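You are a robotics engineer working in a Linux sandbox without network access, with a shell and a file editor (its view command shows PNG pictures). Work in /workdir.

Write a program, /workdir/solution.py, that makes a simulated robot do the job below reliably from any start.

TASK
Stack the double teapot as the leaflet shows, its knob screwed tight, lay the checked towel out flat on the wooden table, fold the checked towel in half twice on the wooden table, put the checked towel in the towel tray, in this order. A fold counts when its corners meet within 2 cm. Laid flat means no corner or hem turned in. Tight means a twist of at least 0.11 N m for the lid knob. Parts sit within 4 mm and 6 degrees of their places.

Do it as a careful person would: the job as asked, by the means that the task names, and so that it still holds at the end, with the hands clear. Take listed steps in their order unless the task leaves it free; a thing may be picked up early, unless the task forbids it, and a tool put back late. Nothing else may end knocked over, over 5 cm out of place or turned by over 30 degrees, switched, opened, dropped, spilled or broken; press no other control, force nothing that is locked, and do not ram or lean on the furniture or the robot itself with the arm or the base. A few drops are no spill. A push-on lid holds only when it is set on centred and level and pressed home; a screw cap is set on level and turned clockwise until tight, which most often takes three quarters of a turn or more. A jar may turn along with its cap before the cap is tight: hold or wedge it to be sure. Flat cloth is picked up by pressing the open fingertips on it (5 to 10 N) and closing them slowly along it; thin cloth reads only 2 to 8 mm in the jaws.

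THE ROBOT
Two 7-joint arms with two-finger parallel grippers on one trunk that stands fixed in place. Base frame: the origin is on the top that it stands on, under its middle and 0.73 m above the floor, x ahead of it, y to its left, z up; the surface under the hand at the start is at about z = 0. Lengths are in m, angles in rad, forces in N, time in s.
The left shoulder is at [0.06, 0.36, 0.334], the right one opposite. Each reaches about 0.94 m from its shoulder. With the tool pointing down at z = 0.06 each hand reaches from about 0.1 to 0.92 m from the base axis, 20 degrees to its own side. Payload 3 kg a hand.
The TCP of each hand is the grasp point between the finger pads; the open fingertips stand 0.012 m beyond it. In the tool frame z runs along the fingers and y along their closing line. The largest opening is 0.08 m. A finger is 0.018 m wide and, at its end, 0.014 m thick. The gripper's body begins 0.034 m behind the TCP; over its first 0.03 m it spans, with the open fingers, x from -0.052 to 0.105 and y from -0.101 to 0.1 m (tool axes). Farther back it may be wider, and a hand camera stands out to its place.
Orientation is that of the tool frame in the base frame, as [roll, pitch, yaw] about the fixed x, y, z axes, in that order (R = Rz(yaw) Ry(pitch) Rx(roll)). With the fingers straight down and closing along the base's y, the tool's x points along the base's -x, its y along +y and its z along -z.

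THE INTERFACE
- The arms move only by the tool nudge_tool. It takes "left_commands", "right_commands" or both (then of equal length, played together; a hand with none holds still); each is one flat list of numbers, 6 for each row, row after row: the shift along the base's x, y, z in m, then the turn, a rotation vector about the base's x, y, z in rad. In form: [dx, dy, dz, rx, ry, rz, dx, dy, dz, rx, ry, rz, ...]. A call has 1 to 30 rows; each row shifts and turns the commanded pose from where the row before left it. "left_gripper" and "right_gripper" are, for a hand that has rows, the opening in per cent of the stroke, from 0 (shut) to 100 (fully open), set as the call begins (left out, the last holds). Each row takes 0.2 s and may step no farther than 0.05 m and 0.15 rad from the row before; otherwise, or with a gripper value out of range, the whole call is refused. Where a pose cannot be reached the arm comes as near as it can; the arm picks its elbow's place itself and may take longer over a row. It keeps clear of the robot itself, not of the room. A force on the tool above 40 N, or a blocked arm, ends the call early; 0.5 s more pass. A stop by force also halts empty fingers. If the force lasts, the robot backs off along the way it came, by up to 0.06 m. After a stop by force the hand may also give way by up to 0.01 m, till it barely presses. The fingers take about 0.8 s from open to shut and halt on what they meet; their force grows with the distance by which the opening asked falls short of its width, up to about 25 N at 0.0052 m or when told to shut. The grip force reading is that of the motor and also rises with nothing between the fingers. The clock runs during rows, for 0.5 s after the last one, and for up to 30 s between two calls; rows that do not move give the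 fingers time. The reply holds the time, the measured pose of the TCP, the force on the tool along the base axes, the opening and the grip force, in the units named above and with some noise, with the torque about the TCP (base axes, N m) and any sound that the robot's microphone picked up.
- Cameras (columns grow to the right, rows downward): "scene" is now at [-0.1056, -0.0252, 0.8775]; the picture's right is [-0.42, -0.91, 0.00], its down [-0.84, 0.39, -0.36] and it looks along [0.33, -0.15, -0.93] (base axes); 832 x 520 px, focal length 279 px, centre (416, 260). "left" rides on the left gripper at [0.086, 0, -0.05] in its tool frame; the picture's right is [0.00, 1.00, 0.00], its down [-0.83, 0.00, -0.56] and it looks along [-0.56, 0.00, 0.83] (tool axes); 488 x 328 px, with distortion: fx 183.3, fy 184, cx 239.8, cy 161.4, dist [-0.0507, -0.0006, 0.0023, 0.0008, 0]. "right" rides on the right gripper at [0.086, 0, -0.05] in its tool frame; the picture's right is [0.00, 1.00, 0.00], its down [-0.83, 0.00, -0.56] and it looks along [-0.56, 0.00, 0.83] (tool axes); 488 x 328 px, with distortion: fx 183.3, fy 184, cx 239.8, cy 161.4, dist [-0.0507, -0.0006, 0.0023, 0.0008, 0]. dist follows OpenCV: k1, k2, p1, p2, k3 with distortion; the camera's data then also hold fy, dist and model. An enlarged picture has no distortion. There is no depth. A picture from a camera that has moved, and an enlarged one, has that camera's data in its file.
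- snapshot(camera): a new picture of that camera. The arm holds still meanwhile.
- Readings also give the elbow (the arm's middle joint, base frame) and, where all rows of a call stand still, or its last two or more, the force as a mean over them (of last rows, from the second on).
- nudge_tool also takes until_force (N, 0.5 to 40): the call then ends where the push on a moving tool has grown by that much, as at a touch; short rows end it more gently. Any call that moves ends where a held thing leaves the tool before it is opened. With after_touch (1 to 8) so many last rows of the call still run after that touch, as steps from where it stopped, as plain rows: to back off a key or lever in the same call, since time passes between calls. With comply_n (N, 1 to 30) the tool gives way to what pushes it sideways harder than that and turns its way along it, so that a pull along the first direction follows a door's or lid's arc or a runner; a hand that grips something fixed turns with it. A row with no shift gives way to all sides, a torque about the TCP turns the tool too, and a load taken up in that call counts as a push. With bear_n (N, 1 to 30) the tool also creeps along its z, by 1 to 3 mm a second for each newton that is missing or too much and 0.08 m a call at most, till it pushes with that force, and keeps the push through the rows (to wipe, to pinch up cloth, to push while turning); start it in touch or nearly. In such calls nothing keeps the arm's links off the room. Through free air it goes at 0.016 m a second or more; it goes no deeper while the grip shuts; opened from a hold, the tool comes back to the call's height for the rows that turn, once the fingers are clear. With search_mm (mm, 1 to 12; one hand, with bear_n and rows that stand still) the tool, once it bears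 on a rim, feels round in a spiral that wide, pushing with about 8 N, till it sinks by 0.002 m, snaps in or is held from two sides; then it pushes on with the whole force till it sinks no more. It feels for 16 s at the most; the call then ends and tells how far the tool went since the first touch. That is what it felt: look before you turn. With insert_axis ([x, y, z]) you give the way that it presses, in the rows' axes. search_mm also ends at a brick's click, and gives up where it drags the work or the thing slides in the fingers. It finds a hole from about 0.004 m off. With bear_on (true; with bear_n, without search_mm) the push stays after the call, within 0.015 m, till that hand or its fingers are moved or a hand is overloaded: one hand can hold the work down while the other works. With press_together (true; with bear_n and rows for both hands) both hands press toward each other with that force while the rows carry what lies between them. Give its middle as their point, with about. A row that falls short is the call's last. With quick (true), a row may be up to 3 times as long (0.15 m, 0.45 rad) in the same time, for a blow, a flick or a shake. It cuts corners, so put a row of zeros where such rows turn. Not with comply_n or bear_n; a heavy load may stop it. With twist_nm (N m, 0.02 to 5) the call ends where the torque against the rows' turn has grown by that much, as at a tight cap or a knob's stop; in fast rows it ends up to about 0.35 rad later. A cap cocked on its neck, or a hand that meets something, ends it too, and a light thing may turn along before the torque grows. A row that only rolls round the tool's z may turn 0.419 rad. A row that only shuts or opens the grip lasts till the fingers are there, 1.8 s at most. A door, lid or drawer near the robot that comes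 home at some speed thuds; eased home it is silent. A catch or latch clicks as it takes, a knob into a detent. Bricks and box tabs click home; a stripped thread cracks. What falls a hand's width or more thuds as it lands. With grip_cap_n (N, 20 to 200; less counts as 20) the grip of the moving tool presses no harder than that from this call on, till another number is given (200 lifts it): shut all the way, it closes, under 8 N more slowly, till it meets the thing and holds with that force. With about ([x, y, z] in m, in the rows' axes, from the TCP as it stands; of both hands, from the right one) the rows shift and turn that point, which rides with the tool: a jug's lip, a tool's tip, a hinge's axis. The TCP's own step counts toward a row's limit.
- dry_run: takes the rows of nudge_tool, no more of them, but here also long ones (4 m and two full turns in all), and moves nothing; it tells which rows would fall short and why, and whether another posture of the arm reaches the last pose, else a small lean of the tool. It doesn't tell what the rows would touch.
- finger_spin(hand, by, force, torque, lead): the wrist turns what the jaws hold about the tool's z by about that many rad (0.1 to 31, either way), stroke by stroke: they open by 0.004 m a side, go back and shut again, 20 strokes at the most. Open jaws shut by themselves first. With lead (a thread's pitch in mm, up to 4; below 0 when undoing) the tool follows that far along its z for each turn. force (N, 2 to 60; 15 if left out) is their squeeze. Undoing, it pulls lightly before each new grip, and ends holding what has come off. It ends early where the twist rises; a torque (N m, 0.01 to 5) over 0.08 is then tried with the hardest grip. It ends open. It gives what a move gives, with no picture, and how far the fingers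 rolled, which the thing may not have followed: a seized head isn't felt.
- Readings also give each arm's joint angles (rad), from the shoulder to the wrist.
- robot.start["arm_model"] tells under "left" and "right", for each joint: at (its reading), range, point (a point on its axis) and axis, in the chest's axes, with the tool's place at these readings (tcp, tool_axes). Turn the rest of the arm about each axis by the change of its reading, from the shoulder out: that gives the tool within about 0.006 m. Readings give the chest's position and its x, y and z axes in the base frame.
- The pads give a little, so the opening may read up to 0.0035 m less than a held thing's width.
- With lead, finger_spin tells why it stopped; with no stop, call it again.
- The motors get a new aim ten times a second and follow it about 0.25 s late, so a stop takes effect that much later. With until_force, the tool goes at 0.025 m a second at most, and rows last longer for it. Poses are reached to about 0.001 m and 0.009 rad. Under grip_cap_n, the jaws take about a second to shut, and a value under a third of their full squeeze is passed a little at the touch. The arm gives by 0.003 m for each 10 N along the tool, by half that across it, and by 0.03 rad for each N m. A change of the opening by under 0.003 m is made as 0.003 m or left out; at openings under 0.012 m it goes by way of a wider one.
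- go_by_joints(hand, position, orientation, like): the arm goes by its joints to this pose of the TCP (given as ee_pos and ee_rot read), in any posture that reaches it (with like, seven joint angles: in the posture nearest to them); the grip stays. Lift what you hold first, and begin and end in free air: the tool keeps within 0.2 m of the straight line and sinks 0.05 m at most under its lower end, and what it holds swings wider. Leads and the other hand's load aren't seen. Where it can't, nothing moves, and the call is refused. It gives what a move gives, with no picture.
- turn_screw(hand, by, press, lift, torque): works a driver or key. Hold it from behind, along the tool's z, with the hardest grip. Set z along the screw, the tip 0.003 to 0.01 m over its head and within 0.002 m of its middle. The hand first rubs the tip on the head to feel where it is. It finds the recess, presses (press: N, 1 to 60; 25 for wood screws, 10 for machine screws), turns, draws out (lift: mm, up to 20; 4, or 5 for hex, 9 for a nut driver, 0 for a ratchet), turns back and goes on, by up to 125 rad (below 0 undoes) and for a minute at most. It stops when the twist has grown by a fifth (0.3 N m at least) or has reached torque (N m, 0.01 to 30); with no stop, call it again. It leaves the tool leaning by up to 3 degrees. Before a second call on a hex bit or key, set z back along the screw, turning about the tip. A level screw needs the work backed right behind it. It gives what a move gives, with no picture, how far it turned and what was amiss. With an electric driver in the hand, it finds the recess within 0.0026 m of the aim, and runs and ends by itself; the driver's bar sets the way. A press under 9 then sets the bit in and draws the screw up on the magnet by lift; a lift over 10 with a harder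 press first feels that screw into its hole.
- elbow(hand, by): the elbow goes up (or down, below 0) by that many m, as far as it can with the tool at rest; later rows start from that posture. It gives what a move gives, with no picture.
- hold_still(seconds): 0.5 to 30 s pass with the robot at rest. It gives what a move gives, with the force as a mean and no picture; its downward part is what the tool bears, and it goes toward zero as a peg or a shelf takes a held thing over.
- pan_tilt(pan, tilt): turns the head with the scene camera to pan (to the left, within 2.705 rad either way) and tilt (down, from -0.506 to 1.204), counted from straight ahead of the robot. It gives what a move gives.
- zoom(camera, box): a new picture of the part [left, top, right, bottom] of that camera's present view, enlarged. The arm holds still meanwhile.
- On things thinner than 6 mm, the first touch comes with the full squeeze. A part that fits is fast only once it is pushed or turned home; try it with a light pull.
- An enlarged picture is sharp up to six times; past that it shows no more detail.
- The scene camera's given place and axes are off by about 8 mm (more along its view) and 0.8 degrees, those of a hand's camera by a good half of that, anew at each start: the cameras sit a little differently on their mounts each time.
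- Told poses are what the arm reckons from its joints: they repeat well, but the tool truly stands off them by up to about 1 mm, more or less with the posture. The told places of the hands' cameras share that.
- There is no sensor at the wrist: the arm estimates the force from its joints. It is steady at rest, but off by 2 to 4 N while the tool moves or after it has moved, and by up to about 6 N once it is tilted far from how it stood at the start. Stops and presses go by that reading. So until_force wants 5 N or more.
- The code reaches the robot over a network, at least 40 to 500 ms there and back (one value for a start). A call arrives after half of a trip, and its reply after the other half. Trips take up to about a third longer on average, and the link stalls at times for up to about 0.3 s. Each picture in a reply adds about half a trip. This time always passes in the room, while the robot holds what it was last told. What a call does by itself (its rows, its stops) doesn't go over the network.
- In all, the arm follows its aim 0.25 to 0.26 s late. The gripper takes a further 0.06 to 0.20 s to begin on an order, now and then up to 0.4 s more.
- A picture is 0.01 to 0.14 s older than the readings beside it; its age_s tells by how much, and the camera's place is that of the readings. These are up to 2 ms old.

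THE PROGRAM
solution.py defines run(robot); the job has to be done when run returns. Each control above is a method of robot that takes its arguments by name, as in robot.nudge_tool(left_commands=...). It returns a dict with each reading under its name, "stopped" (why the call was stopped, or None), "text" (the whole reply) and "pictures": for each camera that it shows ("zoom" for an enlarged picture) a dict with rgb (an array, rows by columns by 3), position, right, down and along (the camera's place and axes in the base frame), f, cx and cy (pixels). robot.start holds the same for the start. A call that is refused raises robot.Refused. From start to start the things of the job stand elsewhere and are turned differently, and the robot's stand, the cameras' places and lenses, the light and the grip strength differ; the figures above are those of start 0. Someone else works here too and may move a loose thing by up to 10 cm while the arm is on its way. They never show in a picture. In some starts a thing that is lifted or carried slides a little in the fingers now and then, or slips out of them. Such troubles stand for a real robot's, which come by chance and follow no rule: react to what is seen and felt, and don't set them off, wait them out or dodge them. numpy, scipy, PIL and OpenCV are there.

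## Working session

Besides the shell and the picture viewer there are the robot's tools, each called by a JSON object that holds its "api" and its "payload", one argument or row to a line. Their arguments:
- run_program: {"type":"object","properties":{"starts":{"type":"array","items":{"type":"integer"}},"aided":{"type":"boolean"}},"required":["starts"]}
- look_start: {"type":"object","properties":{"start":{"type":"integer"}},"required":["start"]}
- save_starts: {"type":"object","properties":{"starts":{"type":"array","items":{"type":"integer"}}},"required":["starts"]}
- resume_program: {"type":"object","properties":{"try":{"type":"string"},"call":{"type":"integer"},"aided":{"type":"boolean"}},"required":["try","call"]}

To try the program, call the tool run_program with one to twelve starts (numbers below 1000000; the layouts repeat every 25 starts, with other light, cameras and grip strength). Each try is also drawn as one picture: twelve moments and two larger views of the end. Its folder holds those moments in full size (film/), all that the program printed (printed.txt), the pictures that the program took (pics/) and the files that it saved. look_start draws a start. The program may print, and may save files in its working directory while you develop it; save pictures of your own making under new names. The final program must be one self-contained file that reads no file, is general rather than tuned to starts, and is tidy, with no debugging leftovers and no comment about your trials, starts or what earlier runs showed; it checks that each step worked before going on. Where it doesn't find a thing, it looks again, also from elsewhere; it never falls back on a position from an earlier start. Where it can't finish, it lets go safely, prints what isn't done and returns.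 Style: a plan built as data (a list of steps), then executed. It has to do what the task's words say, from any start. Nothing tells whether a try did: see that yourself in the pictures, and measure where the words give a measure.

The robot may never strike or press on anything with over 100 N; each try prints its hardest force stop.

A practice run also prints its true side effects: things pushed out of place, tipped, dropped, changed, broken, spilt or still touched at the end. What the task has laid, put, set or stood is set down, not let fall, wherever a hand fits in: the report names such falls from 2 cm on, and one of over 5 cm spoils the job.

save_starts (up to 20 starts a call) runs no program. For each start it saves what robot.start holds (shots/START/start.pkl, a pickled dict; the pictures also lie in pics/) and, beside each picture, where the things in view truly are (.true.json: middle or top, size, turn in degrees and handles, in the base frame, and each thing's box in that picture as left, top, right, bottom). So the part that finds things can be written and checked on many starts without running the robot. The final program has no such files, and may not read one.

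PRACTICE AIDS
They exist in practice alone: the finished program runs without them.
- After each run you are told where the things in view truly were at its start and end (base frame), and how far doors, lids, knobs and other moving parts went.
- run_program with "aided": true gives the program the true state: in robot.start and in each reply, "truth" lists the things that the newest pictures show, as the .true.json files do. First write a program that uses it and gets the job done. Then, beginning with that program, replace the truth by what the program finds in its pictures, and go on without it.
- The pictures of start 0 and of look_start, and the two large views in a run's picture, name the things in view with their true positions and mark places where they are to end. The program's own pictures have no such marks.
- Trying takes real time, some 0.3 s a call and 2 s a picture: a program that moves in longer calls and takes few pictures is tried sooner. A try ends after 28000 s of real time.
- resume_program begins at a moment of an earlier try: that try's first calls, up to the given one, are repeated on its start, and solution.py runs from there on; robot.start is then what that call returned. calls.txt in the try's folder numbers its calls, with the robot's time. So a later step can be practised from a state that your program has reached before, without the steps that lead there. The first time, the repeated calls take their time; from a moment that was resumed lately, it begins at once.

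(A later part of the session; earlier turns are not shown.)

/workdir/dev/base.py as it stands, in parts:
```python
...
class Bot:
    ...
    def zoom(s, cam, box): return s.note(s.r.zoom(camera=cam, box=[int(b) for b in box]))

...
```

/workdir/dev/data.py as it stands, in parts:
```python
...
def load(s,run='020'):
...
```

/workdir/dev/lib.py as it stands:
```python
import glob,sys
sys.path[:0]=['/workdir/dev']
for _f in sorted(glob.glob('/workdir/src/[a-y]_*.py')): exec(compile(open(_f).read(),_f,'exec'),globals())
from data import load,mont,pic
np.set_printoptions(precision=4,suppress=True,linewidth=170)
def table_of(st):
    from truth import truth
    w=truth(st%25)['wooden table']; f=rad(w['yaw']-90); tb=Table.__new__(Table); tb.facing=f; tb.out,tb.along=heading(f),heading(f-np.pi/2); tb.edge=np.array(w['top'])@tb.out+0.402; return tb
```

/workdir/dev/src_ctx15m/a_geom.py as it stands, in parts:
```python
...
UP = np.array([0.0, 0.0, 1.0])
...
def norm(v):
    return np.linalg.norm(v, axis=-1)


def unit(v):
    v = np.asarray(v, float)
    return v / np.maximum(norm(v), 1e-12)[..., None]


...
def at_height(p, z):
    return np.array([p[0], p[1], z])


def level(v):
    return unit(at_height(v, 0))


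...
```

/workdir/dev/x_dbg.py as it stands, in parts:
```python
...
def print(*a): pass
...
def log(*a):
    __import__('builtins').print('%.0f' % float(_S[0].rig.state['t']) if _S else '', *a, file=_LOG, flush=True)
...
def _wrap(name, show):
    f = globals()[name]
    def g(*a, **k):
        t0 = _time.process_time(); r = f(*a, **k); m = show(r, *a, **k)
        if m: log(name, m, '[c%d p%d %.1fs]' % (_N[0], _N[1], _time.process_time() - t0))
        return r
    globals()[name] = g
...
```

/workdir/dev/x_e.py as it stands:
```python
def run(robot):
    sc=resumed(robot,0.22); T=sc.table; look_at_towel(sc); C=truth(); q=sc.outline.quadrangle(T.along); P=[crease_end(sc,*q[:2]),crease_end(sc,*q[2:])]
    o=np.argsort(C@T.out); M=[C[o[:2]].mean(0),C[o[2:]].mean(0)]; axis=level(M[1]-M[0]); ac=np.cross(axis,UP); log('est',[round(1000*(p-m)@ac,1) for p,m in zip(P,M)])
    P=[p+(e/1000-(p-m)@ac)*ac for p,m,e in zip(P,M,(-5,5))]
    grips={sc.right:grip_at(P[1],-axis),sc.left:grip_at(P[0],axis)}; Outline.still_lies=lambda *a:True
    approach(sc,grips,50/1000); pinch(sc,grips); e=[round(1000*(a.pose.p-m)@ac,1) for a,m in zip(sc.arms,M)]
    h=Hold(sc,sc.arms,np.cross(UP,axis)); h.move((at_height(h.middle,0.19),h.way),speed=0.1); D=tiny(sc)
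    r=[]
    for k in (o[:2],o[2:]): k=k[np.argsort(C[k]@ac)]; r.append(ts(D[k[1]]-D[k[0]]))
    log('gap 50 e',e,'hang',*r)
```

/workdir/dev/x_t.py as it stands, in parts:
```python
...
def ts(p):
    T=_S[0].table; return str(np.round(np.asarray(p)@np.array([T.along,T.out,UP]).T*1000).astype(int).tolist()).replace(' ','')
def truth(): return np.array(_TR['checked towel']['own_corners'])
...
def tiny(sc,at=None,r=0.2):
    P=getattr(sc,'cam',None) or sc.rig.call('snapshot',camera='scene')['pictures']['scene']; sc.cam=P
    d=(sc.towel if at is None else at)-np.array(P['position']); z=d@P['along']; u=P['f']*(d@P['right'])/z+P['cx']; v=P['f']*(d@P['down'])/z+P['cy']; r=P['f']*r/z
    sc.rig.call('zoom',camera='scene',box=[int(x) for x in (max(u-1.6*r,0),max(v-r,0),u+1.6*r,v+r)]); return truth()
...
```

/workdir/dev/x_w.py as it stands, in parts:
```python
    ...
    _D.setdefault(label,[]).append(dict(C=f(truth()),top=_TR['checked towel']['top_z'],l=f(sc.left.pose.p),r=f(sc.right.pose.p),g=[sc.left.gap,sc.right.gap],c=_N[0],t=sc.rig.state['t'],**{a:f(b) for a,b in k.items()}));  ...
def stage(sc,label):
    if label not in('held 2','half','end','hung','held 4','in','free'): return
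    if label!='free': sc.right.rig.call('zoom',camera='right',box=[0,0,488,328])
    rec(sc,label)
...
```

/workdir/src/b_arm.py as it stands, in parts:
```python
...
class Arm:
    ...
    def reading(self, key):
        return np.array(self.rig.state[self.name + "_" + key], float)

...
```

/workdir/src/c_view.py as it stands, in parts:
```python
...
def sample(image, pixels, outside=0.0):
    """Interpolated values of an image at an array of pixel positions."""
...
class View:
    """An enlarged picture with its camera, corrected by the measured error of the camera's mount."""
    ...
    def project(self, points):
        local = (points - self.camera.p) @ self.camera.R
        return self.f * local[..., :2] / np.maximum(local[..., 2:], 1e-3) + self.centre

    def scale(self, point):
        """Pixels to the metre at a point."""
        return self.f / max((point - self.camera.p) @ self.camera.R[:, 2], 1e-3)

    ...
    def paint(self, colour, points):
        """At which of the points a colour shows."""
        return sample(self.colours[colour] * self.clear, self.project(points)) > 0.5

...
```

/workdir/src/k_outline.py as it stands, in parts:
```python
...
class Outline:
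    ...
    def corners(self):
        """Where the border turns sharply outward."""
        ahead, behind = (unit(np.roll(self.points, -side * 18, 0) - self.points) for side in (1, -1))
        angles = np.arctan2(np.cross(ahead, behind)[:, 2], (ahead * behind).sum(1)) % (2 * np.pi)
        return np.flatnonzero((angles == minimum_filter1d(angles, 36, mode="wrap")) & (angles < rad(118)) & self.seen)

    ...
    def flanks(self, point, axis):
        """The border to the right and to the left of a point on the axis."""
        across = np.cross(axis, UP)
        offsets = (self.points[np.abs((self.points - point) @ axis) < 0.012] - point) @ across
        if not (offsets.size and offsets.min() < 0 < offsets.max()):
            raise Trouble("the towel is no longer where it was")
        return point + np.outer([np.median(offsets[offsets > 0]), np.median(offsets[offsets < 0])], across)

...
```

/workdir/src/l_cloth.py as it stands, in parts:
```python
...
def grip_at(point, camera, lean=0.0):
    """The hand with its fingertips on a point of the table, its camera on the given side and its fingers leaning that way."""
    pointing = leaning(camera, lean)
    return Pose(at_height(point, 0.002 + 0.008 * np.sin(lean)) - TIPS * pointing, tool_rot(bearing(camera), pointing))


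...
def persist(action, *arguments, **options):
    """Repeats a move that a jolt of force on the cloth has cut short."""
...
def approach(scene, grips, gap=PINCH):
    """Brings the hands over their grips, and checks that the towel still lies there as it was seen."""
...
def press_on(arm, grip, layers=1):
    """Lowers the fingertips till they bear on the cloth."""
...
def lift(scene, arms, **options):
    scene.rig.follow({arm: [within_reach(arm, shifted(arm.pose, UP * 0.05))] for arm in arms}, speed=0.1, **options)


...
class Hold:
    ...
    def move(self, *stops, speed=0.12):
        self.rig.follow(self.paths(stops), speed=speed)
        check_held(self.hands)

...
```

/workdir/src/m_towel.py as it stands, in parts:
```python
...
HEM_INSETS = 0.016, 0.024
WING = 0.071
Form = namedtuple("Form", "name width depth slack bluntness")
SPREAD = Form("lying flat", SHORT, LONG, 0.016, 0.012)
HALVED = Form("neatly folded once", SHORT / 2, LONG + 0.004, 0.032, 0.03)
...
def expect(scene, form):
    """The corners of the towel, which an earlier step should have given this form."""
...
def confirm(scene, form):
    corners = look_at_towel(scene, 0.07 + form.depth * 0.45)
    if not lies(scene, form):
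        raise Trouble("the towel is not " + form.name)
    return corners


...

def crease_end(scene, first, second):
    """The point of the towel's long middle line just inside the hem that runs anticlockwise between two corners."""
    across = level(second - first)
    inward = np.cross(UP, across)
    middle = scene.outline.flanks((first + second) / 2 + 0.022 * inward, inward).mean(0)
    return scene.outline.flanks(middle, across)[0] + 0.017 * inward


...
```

```bash
cd /workdir; cat > /tmp/e.py <<'E'
import sys; sys.path.insert(0,'/workdir/dev'); from sub import sub
sub('m_towel','+ 0.022 * inward, inward)','+ 0.037 * inward, inward)')
E
python /tmp/e.py; cat > /tmp/a.py <<'E'
import sys; sys.path.insert(0,'/workdir/dev')
from t_corner import *
M={int(f.split('start')[1].split('/')[0]):json.load(open(f)) for f in sorted(glob.glob('/workdir/runs/*/mount.json'))}
f=sorted(glob.glob('/workdir/runs/158_start6/pics/*zoom.png'))[0]
P=json.load(open(f[:-3]+'json')); P['rgb']=cv2.imread(f)[...,::-1].copy(); v=View(P,np.array(M[6][0]),np.array(M[6][1])); T=table_of(6); print(T.edge,v.scale(0.3*T.along+0.4*T.out))
for t in (0.2,0.26):
  for s in np.arange(0.404,0.426,0.002):
    p=(t*T.along+s*T.out+UP*.003)[None]; px=v.project(p); print(t,round(s,3),sample(v.rgb,px)[0].round(),[k for k in ('cloth','lit','pale','check') if v.paint(k,p)[0]])
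E
python /tmp/a.py; dev/pe 56 6 -6
```

```text
0.4118994949366117 523.1670220576042
0.2 0.404 [142. 115. 101.] ['cloth', 'lit', 'pale']
0.2 0.406 [140. 113.  97.] ['cloth', 'lit', 'pale']
0.2 0.408 [128. 104.  87.] ['cloth', 'lit', 'pale']
0.2 0.41 [99. 80. 66.] ['cloth', 'lit', 'pale']
0.2 0.412 [67. 56. 47.] ['cloth', 'lit', 'pale']
0.2 0.414 [51. 45. 42.] ['cloth', 'pale']
0.2 0.416 [46. 43. 44.] ['pale']
0.2 0.418 [46. 44. 47.] ['pale']
0.2 0.42 [46. 45. 49.] ['pale']
0.2 0.422 [46. 46. 49.] ['pale']
0.2 0.424 [47. 46. 50.] ['pale']
0.26 0.404 [157. 120.  82.] []
0.26 0.406 [149. 117.  81.] []
0.26 0.408 [128. 102.  72.] []
0.26 0.41 [97. 78. 57.] []
0.26 0.412 [68. 55. 44.] ['cloth', 'lit', 'pale']
0.26 0.414 [52. 46. 43.] ['cloth', 'lit', 'pale']
0.26 0.416 [45. 43. 44.] ['pale']
0.26 0.418 [41. 41. 45.] []
0.26 0.42 [39. 40. 45.] []
0.26 0.422 [40. 41. 46.] []
0.26 0.424 [41. 42. 48.] []
```

{"api": "resume_program", "payload": {
  "try": "152_start6",
  "call": 26,
  "aided": true
}}

```text
start 6: the program ran to its end; ended at 112 s after 19 calls; force stops 0; side effects: check towel is still touched; picture: runs/159_start6/film.png
truly, at the start (base frame, m): enamel kettle middle [0.559, -0.315, 0.06], turned 45.0 degrees; enamel teapot middle [0.746, -0.462, 0.045], turned 141.0 degrees; tea strainer middle [0.779, -0.324, 0.038], turned -160.0 degrees; teapot lid middle [0.716, -0.271, 0.03], turned 135.0 degrees; knob collar middle [0.638, -0.092, 0.004], turned 46.0 degrees; lid knob middle [0.743, -0.208, 0.01], turned -8.0 degrees; checked towel middle [0.325, -0.135, 0.01], its own corners [[0.512, -0.127, 0.001], [0.317, 0.065, 0.001], [0.323, -0.143, 0.013], [0.317, -0.34, 0.002]], 60% lying open; wooden table top [0.265, -0.251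, 0.0], turned 135.0 degrees; towel tray top [0.171, 0.154, 0.004], turned 120.0 degrees; teapot leaflet middle [0.456, -0.608, 0.133], turned 137.0 degrees; drying board middle [0.622, -0.339, 0.005], turned 135.0 degrees
truly, at the end (base frame, m): enamel kettle middle [0.559, -0.315, 0.06], turned 45.0 degrees; enamel teapot middle [0.746, -0.462, 0.045], turned 141.0 degrees; tea strainer middle [0.779, -0.324, 0.038], turned -160.0 degrees; teapot lid middle [0.716, -0.271, 0.03], turned 135.0 degrees; knob collar middle [0.638, -0.092, 0.004], turned 46.0 degrees; lid knob middle [0.743, -0.208, 0.01], turned -8.0 degrees; checked towel middle [0.378, -0.092, 0.11], its own corners [[0.522, 0.065, 0.047], [0.247, -0.217, 0.027], [0.244, -0.249, 0.062], [0.508, 0.041, 0.044]], 10% lying open; wooden table top [0.265, -0.251, 0.0], turned 135.0 degrees; towel tray top [0.171, 0.154, 0.004], turned 120.0 degrees; towel tray middle [0.171, 0.154, 0.015], turned 120.0 degrees; drying board middle [0.622, -0.339, 0.005], turned 135.0 degrees; teapot leaflet middle [0.456, -0.608, 0.133], turned 137.0 degrees
```

```bash
cd /workdir; dev/pe 56 -6 6
```

```text
(no output)
```

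{"api": "resume_program", "payload": {
  "try": "152_start6",
  "call": 26,
  "aided": true
}}

```text
start 6: the program ran to its end; ended at 112 s after 19 calls; force stops 0; side effects: check towel is still touched; picture: runs/160_start6/film.png
truly, at the start (base frame, m): enamel kettle middle [0.559, -0.315, 0.06], turned 45.0 degrees; enamel teapot middle [0.746, -0.462, 0.045], turned 141.0 degrees; tea strainer middle [0.779, -0.324, 0.038], turned -160.0 degrees; teapot lid middle [0.716, -0.271, 0.03], turned 135.0 degrees; knob collar middle [0.638, -0.092, 0.004], turned 46.0 degrees; lid knob middle [0.743, -0.208, 0.01], turned -8.0 degrees; checked towel middle [0.325, -0.135, 0.01], its own corners [[0.512, -0.127, 0.001], [0.317, 0.065, 0.001], [0.323, -0.143, 0.013], [0.317, -0.34, 0.002]], 60% lying open; wooden table top [0.265, -0.251, 0.0], turned 135.0 degrees; towel tray top [0.171, 0.154, 0.004], turned 120.0 degrees; teapot leaflet middle [0.456, -0.608, 0.133], turned 137.0 degrees; drying board middle [0.622, -0.339, 0.005], turned 135.0 degrees
truly, at the end (base frame, m): enamel kettle middle [0.559, -0.315, 0.06], turned 45.0 degrees; enamel teapot middle [0.746, -0.462, 0.045], turned 141.0 degrees; tea strainer middle [0.779, -0.324, 0.038], turned -160.0 degrees; teapot lid middle [0.716, -0.271, 0.03], turned 135.0 degrees; knob collar middle [0.638, -0.092, 0.004], turned 46.0 degrees; lid knob middle [0.743, -0.208, 0.01], turned -8.0 degrees; checked towel middle [0.378, -0.087, 0.114], its own corners [[0.532, 0.041, 0.046], [0.234, -0.215, 0.057], [0.244, -0.225, 0.032], [0.532, 0.04, 0.063]], 10% lying open; wooden table top [0.265, -0.251, 0.0], turned 135.0 degrees; towel tray top [0.171, 0.154, 0.004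], turned 120.0 degrees; towel tray middle [0.171, 0.154, 0.015], turned 120.0 degrees; drying board middle [0.622, -0.339, 0.005], turned 135.0 degrees
```

```bash
cd /workdir; dev/pe 45 -6 6
```

```text
(no output)
```

{"api": "resume_program", "payload": {
  "try": "152_start6",
  "call": 26,
  "aided": true
}}

```text
start 6: the program ran to its end; ended at 111 s after 19 calls; force stops 0; side effects: check towel is still touched; picture: runs/161_start6/film.png
truly, at the start (base frame, m): enamel kettle middle [0.559, -0.315, 0.06], turned 45.0 degrees; enamel teapot middle [0.746, -0.462, 0.045], turned 141.0 degrees; tea strainer middle [0.779, -0.324, 0.038], turned -160.0 degrees; teapot lid middle [0.716, -0.271, 0.03], turned 135.0 degrees; knob collar middle [0.638, -0.092, 0.004], turned 46.0 degrees; lid knob middle [0.743, -0.208, 0.01], turned -8.0 degrees; checked towel middle [0.325, -0.135, 0.01], its own corners [[0.512, -0.127, 0.001], [0.317, 0.065, 0.001], [0.323, -0.143, 0.013], [0.317, -0.34, 0.002]], 60% lying open; wooden table top [0.265, -0.251, 0.0], turned 135.0 degrees; towel tray top [0.171, 0.154, 0.004], turned 120.0 degrees; teapot leaflet middle [0.456, -0.608, 0.133], turned 137.0 degrees; drying board middle [0.622, -0.339, 0.005], turned 135.0 degrees
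truly, at the end (base frame, m): enamel kettle middle [0.559, -0.315, 0.06], turned 45.0 degrees; enamel teapot middle [0.746, -0.462, 0.045], turned 141.0 degrees; tea strainer middle [0.779, -0.324, 0.038], turned -160.0 degrees; teapot lid middle [0.716, -0.271, 0.03], turned 135.0 degrees; knob collar middle [0.638, -0.092, 0.004], turned 46.0 degrees; lid knob middle [0.743, -0.208, 0.01], turned -8.0 degrees; checked towel middle [0.379, -0.091, 0.11], its own corners [[0.524, 0.052, 0.046], [0.235, -0.215, 0.057], [0.241, -0.232, 0.032], [0.528, 0.036, 0.047]], 11% lying open; wooden table top [0.265, -0.251, 0.0], turned 135.0 degrees; towel tray top [0.171, 0.154, 0.004], turned 120.0 degrees; towel tray middle [0.171, 0.154, 0.015], turned 120.0 degrees; drying board middle [0.622, -0.339, 0.005], turned 135.0 degrees
```

```bash
cd /workdir; dev/pe 45 6 -6
```

```text
(no output)
```

{"api": "resume_program", "payload": {
  "try": "152_start6",
  "call": 26,
  "aided": true
}}

```text
start 6: the program ran to its end; ended at 116 s after 19 calls; force stops 0; side effects: check towel is still touched; picture: runs/162_start6/film.png
truly, at the start (base frame, m): enamel kettle middle [0.559, -0.315, 0.06], turned 45.0 degrees; enamel teapot middle [0.746, -0.462, 0.045], turned 141.0 degrees; tea strainer middle [0.779, -0.324, 0.038], turned -160.0 degrees; teapot lid middle [0.716, -0.271, 0.03], turned 135.0 degrees; knob collar middle [0.638, -0.092, 0.004], turned 46.0 degrees; lid knob middle [0.743, -0.208, 0.01], turned -8.0 degrees; checked towel middle [0.325, -0.135, 0.01], its own corners [[0.512, -0.127, 0.001], [0.317, 0.065, 0.001], [0.323, -0.143, 0.013], [0.317, -0.34, 0.002]], 60% lying open; wooden table top [0.265, -0.251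, 0.0], turned 135.0 degrees; towel tray top [0.171, 0.154, 0.004], turned 120.0 degrees; teapot leaflet middle [0.456, -0.608, 0.133], turned 137.0 degrees; drying board middle [0.622, -0.339, 0.005], turned 135.0 degrees
truly, at the end (base frame, m): enamel kettle middle [0.559, -0.315, 0.06], turned 45.0 degrees; enamel teapot middle [0.746, -0.462, 0.045], turned 141.0 degrees; tea strainer middle [0.779, -0.324, 0.038], turned -160.0 degrees; teapot lid middle [0.716, -0.271, 0.03], turned 135.0 degrees; knob collar middle [0.638, -0.092, 0.004], turned 46.0 degrees; lid knob middle [0.743, -0.208, 0.01], turned -8.0 degrees; checked towel middle [0.379, -0.089, 0.114], its own corners [[0.533, 0.058, 0.072], [0.25, -0.216, 0.043], [0.246, -0.244, 0.048], [0.514, 0.044, 0.044]], 11% lying open; wooden table top [0.265, -0.251, 0.0], turned 135.0 degrees; towel tray top [0.171, 0.154, 0.004], turned 120.0 degrees; towel tray middle [0.171, 0.154, 0.015], turned 120.0 degrees; drying board middle [0.622, -0.339, 0.005], turned 135.0 degrees; teapot leaflet middle [0.456, -0.608, 0.133], turned 137.0 degrees
```

```bash
cd /workdir; for r in 159 160 161 162; do tail -n 3 runs/${r}_start6/log.txt | sed 's/np.float64//g'; done
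```

```text
79 est [(2.5), (3.8)]
107   pinch r 2.2 (F2 z1.0) l 2.2 (F1 z0.7)
110 gap 56 e [(6.4), (-6.0)] hang [20,-25,35] [9,-26,-3]
80 est [(2.4), (3.8)]
108   pinch r 10.4 (F2 z0.9) l 2.2 (F1 z0.4)
110 gap 56 e [(-6.9), (5.5)] hang [15,-1,-25] [1,-1,17]
79 est [(2.0), (3.5)]
107   pinch r 2.2 (F2 z1.0) l 2.2 (F1 z0.8)
110 gap 45 e [(-5.3), (5.9)] hang [17,-7,-25] [13,-8,1]
79 est [(2.0), (3.5)]
111   pinch r 2.2 (F2 z0.8) l 2.2 (F1 z0.7)
114 gap 45 e [(5.3), (-5.8)] hang [17,-21,5] [-4,-23,-28]
```

```bash
cd /workdir; cat > /tmp/a.py <<'E'
import json,glob,numpy as np
R={}
for f in sorted(glob.glob('/workdir/runs/1[1-5]*/data.json')):
    run=f.split('/')[3]; st=int(run.split('start')[1])
    for x in json.load(open(f)).get('look',[]):
        A,Q=np.array(x['C']),np.array(x['quad']); n=np.linalg.norm
        if n(A[0]-A[3])>280 and n(A[0]-A[1])>380 and A[:,2].max()<4:
            D=np.array([q-A[n(A-q,axis=1).argmin()] for q in Q])[:,:2]
            if abs(D).max()<9: R.setdefault(st,[]).append(D)
np.set_printoptions(precision=1,suppress=True)
for st in sorted(R): D=np.mean(R[st],0); print(st,len(R[st]),'t',D[:,0],'s',D[:,1],'mid',D[:2,0].mean().round(1),D[2:,0].mean().round(1))
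E
python /tmp/a.py; cat > /tmp/e.py <<'E'
import sys; sys.path.insert(0,'/workdir/dev'); from sub import sub
sub('c_view','(level > 0.55)','(level > 0.75)')
sub('m_towel','''    hold.move((at_height(hold.middle + 0.02 * table.out, 0.17), hold.way), speed=0.1)
''','''    square = level(corners[0] + corners[3] - corners[1] - corners[2])
    hold.move((at_height(hold.middle, 0.05), square), (at_height(hold.middle, 0.17), square), speed=0.1)
''')
E
python /tmp/e.py; echo "def run(robot):
    sc=resumed(robot,0.22); carry_out(sc,[Step(f.__name__,f,(),1) for f in (fold_once,)])" > dev/x_e.py; cat >> dev/x_w.py <<'E'
def _crease(r,sc,a,b):
    if 'checked towel' in _TR:
        C=truth(); k=[norm(C-p).argmin() for p in (a,b)]; u=level(C[k[1]]-C[k[0]]); d=r-C[k].mean(0); log('  e%+.1f'%(1000*d@u*np.sign(u@sc.table.along)))
_wrap('crease_end',_crease)
E
./mx dev/x_w.py
```

```text
0 2 t [1.8 2.5 1.7 1.2] s [ 0.4 -1.8 -4.  -3.9] mid 2.1 1.5
1 2 t [2.4 2.9 4.6 1.4] s [ 1.4 -0.7 -3.   1.8] mid 2.7 3.0
2 5 t [-0.6  0.9  4.2 -0.6] s [ 0.9 -1.7 -3.3  0.1] mid 0.2 1.8
3 3 t [ 0.6  2.9  0.9 -0.9] s [ 0.  -1.2 -3.8 -1.1] mid 1.7 0.0
5 10 t [ 1.1  1.5  2.1 -0. ] s [ 1.6 -0.5 -2.4  0.1] mid 1.3 1.0
6 4 t [0.9 2.  1.3 0.8] s [-0.9 -1.6 -4.6  2.3] mid 1.4 1.1
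9 1 t [ 2.1  3.1 -1.7 -2.6] s [ 1.4 -1.9 -3.7  2.9] mid 2.6 -2.2
15 4 t [ 1.2  2.8  1.6 -1.5] s [-0.8 -1.3 -0.6  1.4] mid 2.0 0.1
18 1 t [-8.7 -5.2 -1.4 -1.5] s [ 2.4 -2.6 -2.7  3. ] mid -7.0 -1.4
22 2 t [ 0.7  1.4  1.7 -0.2] s [ 1.2 -1.5 -2.7  1. ] mid 1.1 0.7
23 2 t [ 0.2  0.1 -2.2 -0.5] s [-1.3 -0.8 -5.8 -3.7] mid 0.2 -1.3
100 1 t [ 0.9 -2.9  2.5  1.3] s [ 1.1  1.9 -2.5 -5.8] mid -1.0 1.9
101 1 t [1.9 2.4 1.  0. ] s [ 2.9  0.5 -4.5 -2. ] mid 2.2 0.5
104 1 t [ 2.3  1.5  2.8 -1. ] s [ 0.3 -0.5 -2.9  0.3] mid 1.9 0.9
105 1 t [ 0.6  1.7  2.1 -3.4] s [ 0.6 -1.2 -1.4  1.4] mid 1.2 -0.7
112 1 t [0.9 2.4 3.4 0.5] s [ 1.2 -1.4 -1.1 -0.2] mid 1.7 1.9
119 1 t [ 0.7  0.2 -2.9 -2.3] s [-0.7  0.5 -4.8 -3.9] mid 0.4 -2.6
```

{"api": "resume_program", "payload": {
  "try": "152_start6",
  "call": 26,
  "aided": true
}}

```text
start 6: the program ran to its end; ended at 141 s after 29 calls; force stops 0; side effects: none; picture: runs/163_start6/film.png
truly, at the start (base frame, m): enamel kettle middle [0.559, -0.315, 0.06], turned 45.0 degrees; enamel teapot middle [0.746, -0.462, 0.045], turned 141.0 degrees; tea strainer middle [0.779, -0.324, 0.038], turned -160.0 degrees; teapot lid middle [0.716, -0.271, 0.03], turned 135.0 degrees; knob collar middle [0.638, -0.092, 0.004], turned 46.0 degrees; lid knob middle [0.743, -0.208, 0.01], turned -8.0 degrees; checked towel middle [0.325, -0.135, 0.01], its own corners [[0.512, -0.127, 0.001], [0.317, 0.065, 0.001], [0.323, -0.143, 0.013], [0.317, -0.34, 0.002]], 60% lying open; wooden table top [0.265, -0.251, 0.0], turned 135.0 degrees; towel tray top [0.171, 0.154, 0.004], turned 120.0 degrees; teapot leaflet middle [0.456, -0.608, 0.133], turned 137.0 degrees; drying board middle [0.622, -0.339, 0.005], turned 135.0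 degrees
truly, at the end (base frame, m): enamel kettle middle [0.559, -0.315, 0.06], turned 45.0 degrees; enamel teapot middle [0.746, -0.462, 0.045], turned 141.0 degrees; tea strainer middle [0.779, -0.324, 0.038], turned -160.0 degrees; teapot lid middle [0.716, -0.271, 0.03], turned 135.0 degrees; knob collar middle [0.638, -0.092, 0.004], turned 46.0 degrees; lid knob middle [0.743, -0.208, 0.01], turned -8.0 degrees; checked towel middle [0.39, -0.105, 0.002], its own corners [[0.583, -0.002, 0.005], [0.306, -0.284, 0.001], [0.293, -0.294, 0.001], [0.573, -0.015, 0.003]], 54% lying open; wooden table top [0.265, -0.251, 0.0], turned 135.0 degrees; towel tray top [0.171, 0.154, 0.004], turned 120.0 degrees
```

{"api": "resume_program", "payload": {
  "try": "152_start22",
  "call": 26,
  "aided": true
}}

```text
start 22: the program ran to its end; ended at 126 s after 29 calls; force stops 0; side effects: none; picture: runs/164_start22/film.png
truly, at the start (base frame, m): enamel kettle middle [0.57, -0.386, 0.06], turned 46.0 degrees; enamel teapot middle [0.658, -0.515, 0.05], turned 46.0 degrees; tea strainer middle [0.864, -0.374, 0.028], turned 30.0 degrees; teapot lid middle [0.727, -0.338, 0.03], turned 136.0 degrees; knob collar middle [0.816, -0.602, 0.004], turned 1.0 degrees; lid knob middle [0.605, -0.183, 0.01], turned 104.0 degrees; checked towel middle [0.352, -0.211, 0.01], its own corners [[0.537, -0.18, 0.001], [0.318, -0.013, 0.001], [0.351, -0.219, 0.013], [0.37, -0.415, 0.002]], 60% lying open; wooden table top [0.265, -0.322, 0.0], turned 135.0 degrees; towel tray top [0.175, 0.12, 0.004], turned 137.0 degrees; teapot leaflet middle [0.481, -0.71, 0.133], turned 143.0 degrees
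truly, at the end (base frame, m): enamel kettle middle [0.57, -0.386, 0.06], turned 46.0 degrees; enamel teapot middle [0.658, -0.515, 0.05], turned 46.0 degrees; tea strainer middle [0.864, -0.374, 0.028], turned 30.0 degrees; teapot lid middle [0.727, -0.338, 0.03], turned 136.0 degrees; knob collar middle [0.816, -0.602, 0.004], turned 1.0 degrees; lid knob middle [0.605, -0.183, 0.01], turned 104.0 degrees; checked towel middle [0.381, -0.169, 0.002], its own corners [[0.575, -0.066, 0.004], [0.297, -0.349, 0.001], [0.284, -0.358, 0.001], [0.565, -0.08, 0.003]], 54% lying open; wooden table top [0.265, -0.322, 0.0], turned 135.0 degrees; towel tray top [0.175, 0.12, 0.004], turned 137.0 degrees
```

{"api": "resume_program", "payload": {
  "try": "152_start2",
  "call": 46,
  "aided": true
}}

```text
start 2: the program ran to its end; ended at 169 s after 25 calls; force stops 0; side effects: none; picture: runs/165_start2/film.png
truly, at the start (base frame, m): enamel kettle middle [0.396, -0.524, 0.06], turned 0.0 degrees; enamel teapot middle [0.364, -0.676, 0.05], turned 0.0 degrees; tea strainer middle [0.519, -0.755, 0.032], turned 6.0 degrees; teapot lid middle [0.598, -0.668, 0.026], turned 81.0 degrees; knob collar middle [0.569, -0.51, 0.014], turned -161.0 degrees; lid knob middle [0.58, -0.424, 0.01], turned 43.0 degrees; checked towel middle [0.437, -0.214, 0.01], its own corners [[0.56, -0.356, 0.001], [0.588, -0.083, 0.001], [0.429, -0.217, 0.013], [0.272, -0.336, 0.002]], 59% lying open; wooden table top [0.21, -0.265, 0.0], turned 90.0 degrees; towel tray top [0.352, 0.113, 0.004], turned 65.0 degrees; teapot leaflet middle [0.09, -0.705, 0.133], turned 93.0 degrees; towel tray middle [0.352, 0.113, 0.015], turned 65.0 degrees
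truly, at the end (base frame, m): enamel kettle middle [0.396, -0.524, 0.06], turned 0.0 degrees; enamel teapot middle [0.364, -0.676, 0.05], turned 0.0 degrees; tea strainer middle [0.519, -0.755, 0.032], turned 6.0 degrees; teapot lid middle [0.598, -0.668, 0.026], turned 81.0 degrees; knob collar middle [0.569, -0.51, 0.014], turned -161.0 degrees; lid knob middle [0.58, -0.424, 0.01], turned 43.0 degrees; checked towel middle [0.389, -0.238, 0.003], its own corners [[0.599, -0.156, 0.001], [0.203, -0.141, 0.001], [0.19, -0.335, 0.001], [0.584, -0.332, 0.002]], 67% lying open; towel tray top [0.352, 0.113, 0.004], turned 65.0 degrees; drying board middle [0.425, -0.586, 0.005], turned 90.0 degrees; towel tray middle [0.352, 0.113, 0.015], turned 65.0 degrees
```

```bash
cd /workdir; cat runs/16[345]_*/log.txt
```

```text
71 from 152:6:26
80   see 0.1142 [289 387 291 404] mis 14 c5 open 1.0 top 0.007 z [1 1]
80   e+2.0
80   e+5.1
112   pinch r 3.0 (F1 z1.1) l 3.0 (F2 z0.6)
140   see 0.0607 [144 415 141 398] mis 22 c29 F1 [-2,16,2] [2,16,0] e413
64 from 152:22:26
71   see 0.1143 [289 393 294 390] mis 14 c5 open 1.0 top 0.007 z [1 1]
71   e+0.6
71   e+5.0
100   pinch r 2.7 (F1 z1.0) l 3.0 (F4 z0.3)
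126   see 0.0606 [144 414 142 398] mis 21 c29 F1 [-3,17,1] [3,16,0] e364
114 from 152:2:46
123   see 0.1141 [292 394 292 397] mis 13 c5 open 0.99 top 0.007 z [1 1]
123   e-0.4
123   e+6.3
155   pinch r 2.7 (F2 z0.2) l 2.7 (F2 z0.3)
158    call 18  ['left (row 6: the arm would meet the other arm; short by 0.014 m and 0.0 rad)'] [0.563, -0.2431, 0.0931]
158 TROUBLE fold_once | the left arm falls short c0-18
```

```bash
cd /workdir; dev/jj 165_start2 7 19 | cut -c1-170 | sed -n '1,4p;9,12p'; echo; dev/jj 153_start2 14 22 | cut -c1-170; cat dev/jj | head -20
```

```text
7 L 1.4 -0.1 -0.2 2.7 -0.0 0.5 -1.8 [29,188,160] el[-309,82,656] g50.2 R -0.7 -0.5 0.5 2.3 0.2 1.5 -0.3 [387,434,420] el[265,10,642] g49.8
8 L 1.4 -0.1 -0.2 2.7 -0.0 0.5 -1.8 [28,188,160] el[-309,82,656] g50.2 R -0.4 0.5 0.6 2.3 -0.6 0.5 0.6 [238,562,63] el[403,274,577] g49.8
9 L 1.4 0.6 -0.1 1.9 0.1 0.6 -1.9 [247,203,64] el[-111,101,541] g50.2 R -0.4 0.5 0.6 2.3 -0.6 0.5 0.6 [239,562,63] el[404,274,577] g49.8
11 L 1.5 0.7 -0.1 1.9 0.1 0.6 -1.9 [247,204,40] el[-100,99,528] g50.2 R -0.4 0.6 0.5 2.3 -0.7 0.5 0.7 [238,562,39] el[403,290,562] g49.8
16 L 1.4 0.7 -0.1 1.9 0.1 0.5 -1.9 [247,203,14] el[-90,103,512] g2.7 R -0.3 0.6 0.5 2.2 -0.7 0.4 0.7 [237,563,14] el[400,305,547] g2.7
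17 L 1.4 0.7 -0.1 1.9 0.1 0.5 -1.9 [246,203,25] el[-94,103,519] g2.7 R -0.3 0.6 0.5 2.3 -0.7 0.4 0.7 [238,563,25] el[400,298,554] g2.7
18 L 1.4 0.6 -0.1 1.9 0.1 0.6 -1.9 [241,203,79] el[-121,101,553] g2.7 R 0.3 0.3 -0.1 2.3 0.1 0.5 0.2 [243,563,93] el[311,235,605] g2.7
19 L 1.4 0.7 -0.1 1.9 0.1 0.6 -1.9 [242,204,40] el[-103,102,531] g2.7 R 0.3 0.5 -0.1 2.3 0.1 0.4 0.2 [243,564,41] el[301,269,578] g2.7

14 L 1.1 0.4 0.2 1.9 -0.1 0.8 -1.7 [247,229,169] el[-165,139,584] g2.3 R -0.7 0.4 0.9 2.2 -0.4 0.7 0.5 [234,592,170] el[411,228,610] g2.7
18 L 1.0 0.7 0.3 1.9 -0.2 -0.0 -1.7 [373,217,167] el[-122,174,527] g2.3 R -0.5 0.3 0.6 2.2 -1.0 1.1 0.9 [373,580,166] el[388,230,612] g2.7
19 L 1.0 0.6 0.2 2.2 -0.2 -0.0 -1.7 [218,217,45] el[-137,173,544] g2.3 R -0.3 0.7 0.7 2.1 -1.0 0.9 1.1 [216,580,45] el[394,314,537] g2.7
20 L 1.0 0.6 0.2 2.3 -0.3 -0.1 -1.7 [188,217,18] el[-134,180,537] g2.3 R -0.3 0.8 0.7 2.0 -1.1 0.9 1.1 [186,580,19] el[378,332,514] g2.7
21 L 1.0 0.6 0.2 2.3 -0.3 -0.1 -1.7 [187,217,26] el[-138,179,542] g40.3 R -0.3 0.8 0.7 2.0 -1.0 0.9 1.1 [186,580,26] el[378,328,519] g39.5
22 L 0.9 0.4 0.4 2.4 -0.2 0.1 -1.8 [187,216,118] el[-196,161,598] g40.3 R -0.4 0.6 0.8 2.1 -0.9 1.0 1.0 [186,580,118] el[383,285,570] g39.5
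#!/usr/bin/env python
# jj RUN_start a b [L|R|LR]: joints and TCP in table coordinates
import sys,numpy as np
st=int(sys.argv[1].split('start')[1])%25; B=np.array([[0,-1,0],[1,0,0],[0,0,1]]) if st in(2,10,16,24) else np.array([[.70711,-.70711,0],[.70711,.70711,0],[0,0,1]]); f=lambda p:str(np.round(1000*B@p).astype(int).tolist()).replace(' ','')
for l in open('/workdir/runs/%s/joints.txt'%sys.argv[1]):
    a=np.array(l.split(),float)
    if int(sys.argv[2])<=a[0]<=int(sys.argv[3]):
        print(int(a[0]),*[h+' '+' '.join('%.1f'%x for x in a[j:j+7])+' '+f(a[p:p+3])+' el'+f(a[e:e+3])+' g%.1f'%(100*a[g]) for h,j,p,e,g in(('L',1,15,21,27),('R',8,18,24,28)) if h in (sys.argv[4:] or ['LR'])[0]])
```

```bash
cd /workdir; cat > /tmp/e.py <<'E'
import sys; sys.path.insert(0,'/workdir/dev'); from sub import sub
sub('m_towel','''    across = level(second - first)
    inward = np.cross(UP, across)
    middle = scene.outline.flanks((first + second) / 2 + 0.037 * inward, inward).mean(0)
    return scene.outline.flanks(middle, across)[0] + 0.017 * inward
''','''    across = level(second - first)
    inward = np.cross(UP, across)
    return scene.outline.flanks((first + second) / 2 + 0.05 * inward - 0.001 * scene.table.along, across)[0] + 0.017 * inward
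''')
sub('m_towel','''    hold.move((at_height(hold.middle, 0.05), square), (at_height(hold.middle, 0.17), square), speed=0.1)
''','''    square = unit(hold.way + SQ * (square - hold.way))
    hold.move((at_height(hold.middle + 0.01 * table.out, 0.05), square), (at_height(hold.middle + 0.03 * table.out, 0.17), square), speed=0.1)
''')
sub('m_towel','WING = 0.071\n','WING = 0.071\nSQ = 1\n')
sub('/workdir/dev/x_w.py','''def stage(sc,label):
''','''def stage(sc,label):
    if label=='doubled' and HANG: C=tiny(sc); log('  hang',ts(C[0]-C[3]),ts(C[1]-C[2]))
''')
E
python /tmp/e.py; echo "HANG=1" >> dev/x_w.py; cp dev/x_e.py /tmp/x_e0.py; (cat /tmp/x_e0.py; echo SQ=0) > dev/x_e.py; ./mx dev/x_w.py
```

```text
(no output)
```

{"api": "resume_program", "payload": {
  "try": "152_start6",
  "call": 26,
  "aided": true
}}

```text
start 6: the program ran to its end; ended at 143 s after 31 calls; force stops 0; side effects: none; picture: runs/166_start6/film.png
truly, at the start (base frame, m): enamel kettle middle [0.559, -0.315, 0.06], turned 45.0 degrees; enamel teapot middle [0.746, -0.462, 0.045], turned 141.0 degrees; tea strainer middle [0.779, -0.324, 0.038], turned -160.0 degrees; teapot lid middle [0.716, -0.271, 0.03], turned 135.0 degrees; knob collar middle [0.638, -0.092, 0.004], turned 46.0 degrees; lid knob middle [0.743, -0.208, 0.01], turned -8.0 degrees; checked towel middle [0.325, -0.135, 0.01], its own corners [[0.512, -0.127, 0.001], [0.317, 0.065, 0.001], [0.323, -0.143, 0.013], [0.317, -0.34, 0.002]], 60% lying open; wooden table top [0.265, -0.251, 0.0], turned 135.0 degrees; towel tray top [0.171, 0.154, 0.004], turned 120.0 degrees; teapot leaflet middle [0.456, -0.608, 0.133], turned 137.0 degrees; drying board middle [0.622, -0.339, 0.005],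 turned 135.0 degrees
truly, at the end (base frame, m): enamel kettle middle [0.559, -0.315, 0.06], turned 45.0 degrees; enamel teapot middle [0.746, -0.462, 0.045], turned 141.0 degrees; tea strainer middle [0.779, -0.324, 0.038], turned -160.0 degrees; teapot lid middle [0.716, -0.271, 0.03], turned 135.0 degrees; knob collar middle [0.638, -0.092, 0.004], turned 46.0 degrees; lid knob middle [0.743, -0.208, 0.01], turned -8.0 degrees; checked towel middle [0.39, -0.105, 0.002], its own corners [[0.583, -0.003, 0.004], [0.306, -0.285, 0.001], [0.293, -0.295, 0.001], [0.573, -0.016, 0.003]], 54% lying open; wooden table top [0.265, -0.251, 0.0], turned 135.0 degrees; towel tray top [0.171, 0.154, 0.004], turned 120.0 degrees
```

```bash
cd /workdir; (cat /tmp/x_e0.py; echo SQ=2) > dev/x_e.py; ./mx dev/x_w.py
```

```text
(no output)
```

{"api": "resume_program", "payload": {
  "try": "152_start6",
  "call": 26,
  "aided": true
}}

```text
start 6: the program ran to its end; ended at 143 s after 31 calls; force stops 0; side effects: none; picture: runs/167_start6/film.png
truly, at the start (base frame, m): enamel kettle middle [0.559, -0.315, 0.06], turned 45.0 degrees; enamel teapot middle [0.746, -0.462, 0.045], turned 141.0 degrees; tea strainer middle [0.779, -0.324, 0.038], turned -160.0 degrees; teapot lid middle [0.716, -0.271, 0.03], turned 135.0 degrees; knob collar middle [0.638, -0.092, 0.004], turned 46.0 degrees; lid knob middle [0.743, -0.208, 0.01], turned -8.0 degrees; checked towel middle [0.325, -0.135, 0.01], its own corners [[0.512, -0.127, 0.001], [0.317, 0.065, 0.001], [0.323, -0.143, 0.013], [0.317, -0.34, 0.002]], 60% lying open; wooden table top [0.265, -0.251, 0.0], turned 135.0 degrees; towel tray top [0.171, 0.154, 0.004], turned 120.0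 degrees; teapot leaflet middle [0.456, -0.608, 0.133], turned 137.0 degrees; drying board middle [0.622, -0.339, 0.005], turned 135.0 degrees
truly, at the end (base frame, m): enamel kettle middle [0.559, -0.315, 0.06], turned 45.0 degrees; enamel teapot middle [0.746, -0.462, 0.045], turned 141.0 degrees; tea strainer middle [0.779, -0.324, 0.038], turned -160.0 degrees; teapot lid middle [0.716, -0.271, 0.03], turned 135.0 degrees; knob collar middle [0.638, -0.092, 0.004], turned 46.0 degrees; lid knob middle [0.743, -0.208, 0.01], turned -8.0 degrees; checked towel middle [0.39, -0.106, 0.002], its own corners [[0.582, -0.002, 0.004], [0.306, -0.285, 0.001], [0.292, -0.295, 0.001], [0.572, -0.016, 0.002]], 54% lying open; wooden table top [0.265, -0.251, 0.0], turned 135.0 degrees; towel tray top [0.171, 0.154, 0.004], turned 120.0 degrees
```

```bash
cd /workdir; cat runs/16[67]_*/log.txt
```

```text
71 from 152:6:26
80   see 0.1142 [289 387 291 405] mis 14 c5 open 1.0 top 0.007 z [1 1]
80   e+0.9
80   e-0.2
112   pinch r 3.0 (F1 z0.9) l 2.6 (F1 z0.8)
115   hang [-11,18,1] [-18,16,-4]
142   see 0.0608 [145 416 139 400] mis 22 c31 F1 [-2,16,1] [2,16,0] e413
71 from 152:6:26
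80   see 0.1143 [289 389 292 402] mis 14 c5 open 1.0 top 0.007 z [1 1]
80   e+1.2
80   e-1.2
112   pinch r 3.0 (F1 z1.1) l 3.0 (F2 z0.7)
115   hang [-7,20,1] [-16,18,-4]
142   see 0.0607 [146 416 139 398] mis 23 c31 F1 [-3,17,2] [3,17,0] e413
```

```bash
cd /workdir; cat > /tmp/e.py <<'E'
import sys; sys.path.insert(0,'/workdir/dev'); from sub import sub
sub('m_towel','''    square = level(corners[0] + corners[3] - corners[1] - corners[2])
    square = unit(hold.way + SQ * (square - hold.way))
    hold.move((at_height(hold.middle + 0.01 * table.out, 0.05), square), (at_height(hold.middle + 0.03 * table.out, 0.17), square), speed=0.1)
''','''    hold.move((at_height(hold.middle + 0.03 * table.out, 0.17), hold.way), speed=0.1)
''')
sub('m_towel','SQ = 1\n','')
sub('m_towel','''def crease_end(''','''def square_up(scene, extra):
    """Stretches the flat towel along its shorter diagonal, so that its corners will meet in the fold."""
    corners = expect(scene, SPREAD)
    way = level(corners[2] - corners[0])
    lack = (norm(corners[3] - corners[1]) - norm(corners[2] - corners[0])) / 2
    grips = {scene.left: grip_at(corners[0] + 0.045 * way, way), scene.right: grip_at(corners[2] - 0.045 * way, -way)}
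    approach(scene, grips, 0.02)
    for arm in scene.arms:
        press_on(arm, grips[arm])
    pull = np.r_[way * (lack + extra) / 12 - UP * 0.0001, 0, 0, 0]
    persist(scene.rig.play, {scene.left: [pull * [-1, -1, 1, 0, 0, 0]] * 6, scene.right: [pull] * 6})
    stage(scene, "stretched")
    lift(scene, scene.arms)
    confirm(scene, SPREAD)


def crease_end(''')
sub('/workdir/dev/x_w.py','''def stage(sc,label):
''','''def stage(sc,label):
    if label=='stretched' and HANG: C=tiny(sc); log('  stretched',ts(C),sc.left.reading('wrist_force'),sc.right.reading('wrist_force'))
''')
E
python /tmp/e.py; echo "def run(robot):
    sc=resumed(robot,0.22); look_at_towel(sc); log(ts(truth())); square_up(sc,0.008); log(ts(truth())); carry_out(sc,[Step(f.__name__,f,(),1) for f in (fold_once,)])" > dev/x_e.py; ./mx dev/x_w.py
```

```text
(no output)
```

{"api": "resume_program", "payload": {
  "try": "152_start6",
  "call": 26,
  "aided": true
}}

```text
start 6: the program ran to its end; ended at 181 s after 47 calls; force stops 0; side effects: none; picture: runs/168_start6/film.png
truly, at the start (base frame, m): enamel kettle middle [0.559, -0.315, 0.06], turned 45.0 degrees; enamel teapot middle [0.746, -0.462, 0.045], turned 141.0 degrees; tea strainer middle [0.779, -0.324, 0.038], turned -160.0 degrees; teapot lid middle [0.716, -0.271, 0.03], turned 135.0 degrees; knob collar middle [0.638, -0.092, 0.004], turned 46.0 degrees; lid knob middle [0.743, -0.208, 0.01], turned -8.0 degrees; checked towel middle [0.325, -0.135, 0.01], its own corners [[0.512, -0.127, 0.001], [0.317, 0.065, 0.001], [0.323, -0.143, 0.013], [0.317, -0.34, 0.002]], 60% lying open; wooden table top [0.265, -0.251, 0.0], turned 135.0 degrees; towel tray top [0.171, 0.154, 0.004], turned 120.0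 degrees; teapot leaflet middle [0.456, -0.608, 0.133], turned 137.0 degrees; drying board middle [0.622, -0.339, 0.005], turned 135.0 degrees
truly, at the end (base frame, m): enamel kettle middle [0.559, -0.315, 0.06], turned 45.0 degrees; enamel teapot middle [0.746, -0.462, 0.045], turned 141.0 degrees; tea strainer middle [0.779, -0.324, 0.038], turned -160.0 degrees; teapot lid middle [0.716, -0.271, 0.03], turned 135.0 degrees; knob collar middle [0.638, -0.092, 0.004], turned 46.0 degrees; lid knob middle [0.743, -0.208, 0.01], turned -8.0 degrees; checked towel middle [0.391, -0.106, 0.002], its own corners [[0.579, -0.003, 0.001], [0.301, -0.288, 0.001], [0.296, -0.292, 0.001], [0.577, -0.019, 0.001]], 53% lying open; wooden table top [0.265, -0.251, 0.0], turned 135.0 degrees; towel tray top [0.171, 0.154, 0.004], turned 120.0 degrees
```

```bash
cd /workdir; cat runs/168_*/log.txt; tail -n 5 runs/168_*/printed.txt
```

```text
71 from 152:6:26
80   see 0.1142 [289 386 292 403] mis 14 c5 open 1.0 top 0.007 z [1 1]
80 [[187,410,1],[189,15,1],[477,3,1],[476,395,1]]
104   stretched [[188,404,1],[185,6,1],[479,9,1],[482,407,1]] [ 4.  -0.1  2.2] [-1.8  0.2  1.8]
120   see 0.1133 [290 388 296 389] mis 15 c22 open 0.99 top 0.007 z [1 1]
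120 [[189,405,1],[190,13,1],[479,11,1],[482,405,1]]
120   e+0.6
120   e-1.1
152   pinch r 3.0 (F1 z0.7) l 3.0 (F2 z0.6)
154   hang [-13,13,0] [-11,8,-5]
181   see 0.0606 [147 415 124 399] mis 30 c47 F1 [-10,13,0] [1,6,0] e413
```

```bash
cd /workdir; ls runs/168_start6/pics | grep png | tr '\n' ' '; P=$(ls runs/168_start6/pics | grep png | cut -c1-3); set -- $P; dev/rq 0.8 160,510,-30,450 168:6:$5,${@: -1} 166:6:$(ls runs/166_start6/pics | grep png | tail -1 | cut -c1-3)
```

```text
038_zoom.png 044_zoom.png 051_zoom.png 058_scene.png 059_zoom.png 067_zoom.png 073_zoom.png 085_zoom.png 099_zoom.png 6 059 [[323, -17], [491, 6], [459, 429], [244, 284]]
6 099 [[272, 0], [418, 0], [395, 415], [273, 398]]
6 079 [[272, -1], [417, -3], [409, 413], [272, 397]]
```

View /workdir/pics/m0.png

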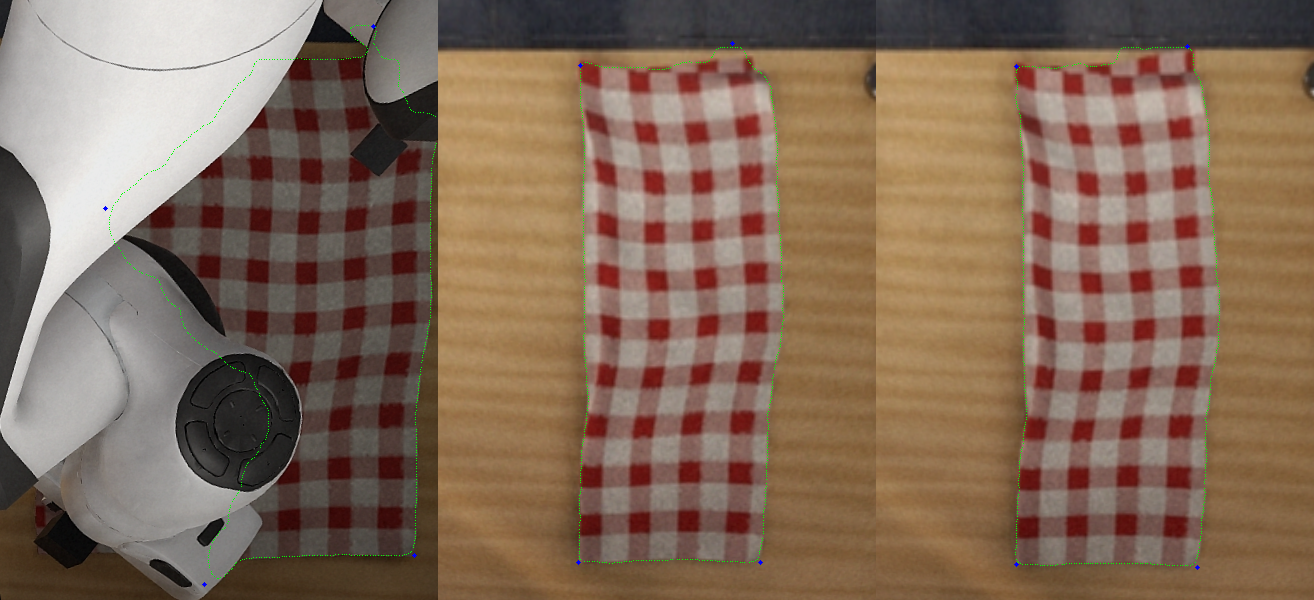

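```bash
cd /workdir; cat > /tmp/e.py <<'E'
import sys; sys.path.insert(0,'/workdir/dev'); from sub import sub
sub('m_towel','''corners[0] + 0.045 * way, way), scene.right: grip_at(corners[2] - 0.045 * way, -way)}
    approach(scene, grips, 0.02)''','''corners[0] + 0.075 * way, way), scene.right: grip_at(corners[2] - 0.075 * way, -way)}
    approach(scene, grips, 0)''')
E
python /tmp/e.py; sed -i 's/square_up(sc,0.008)/square_up(sc,0.018)/' dev/x_e.py; ./mx dev/x_w.py
```

```text
(no output)
```

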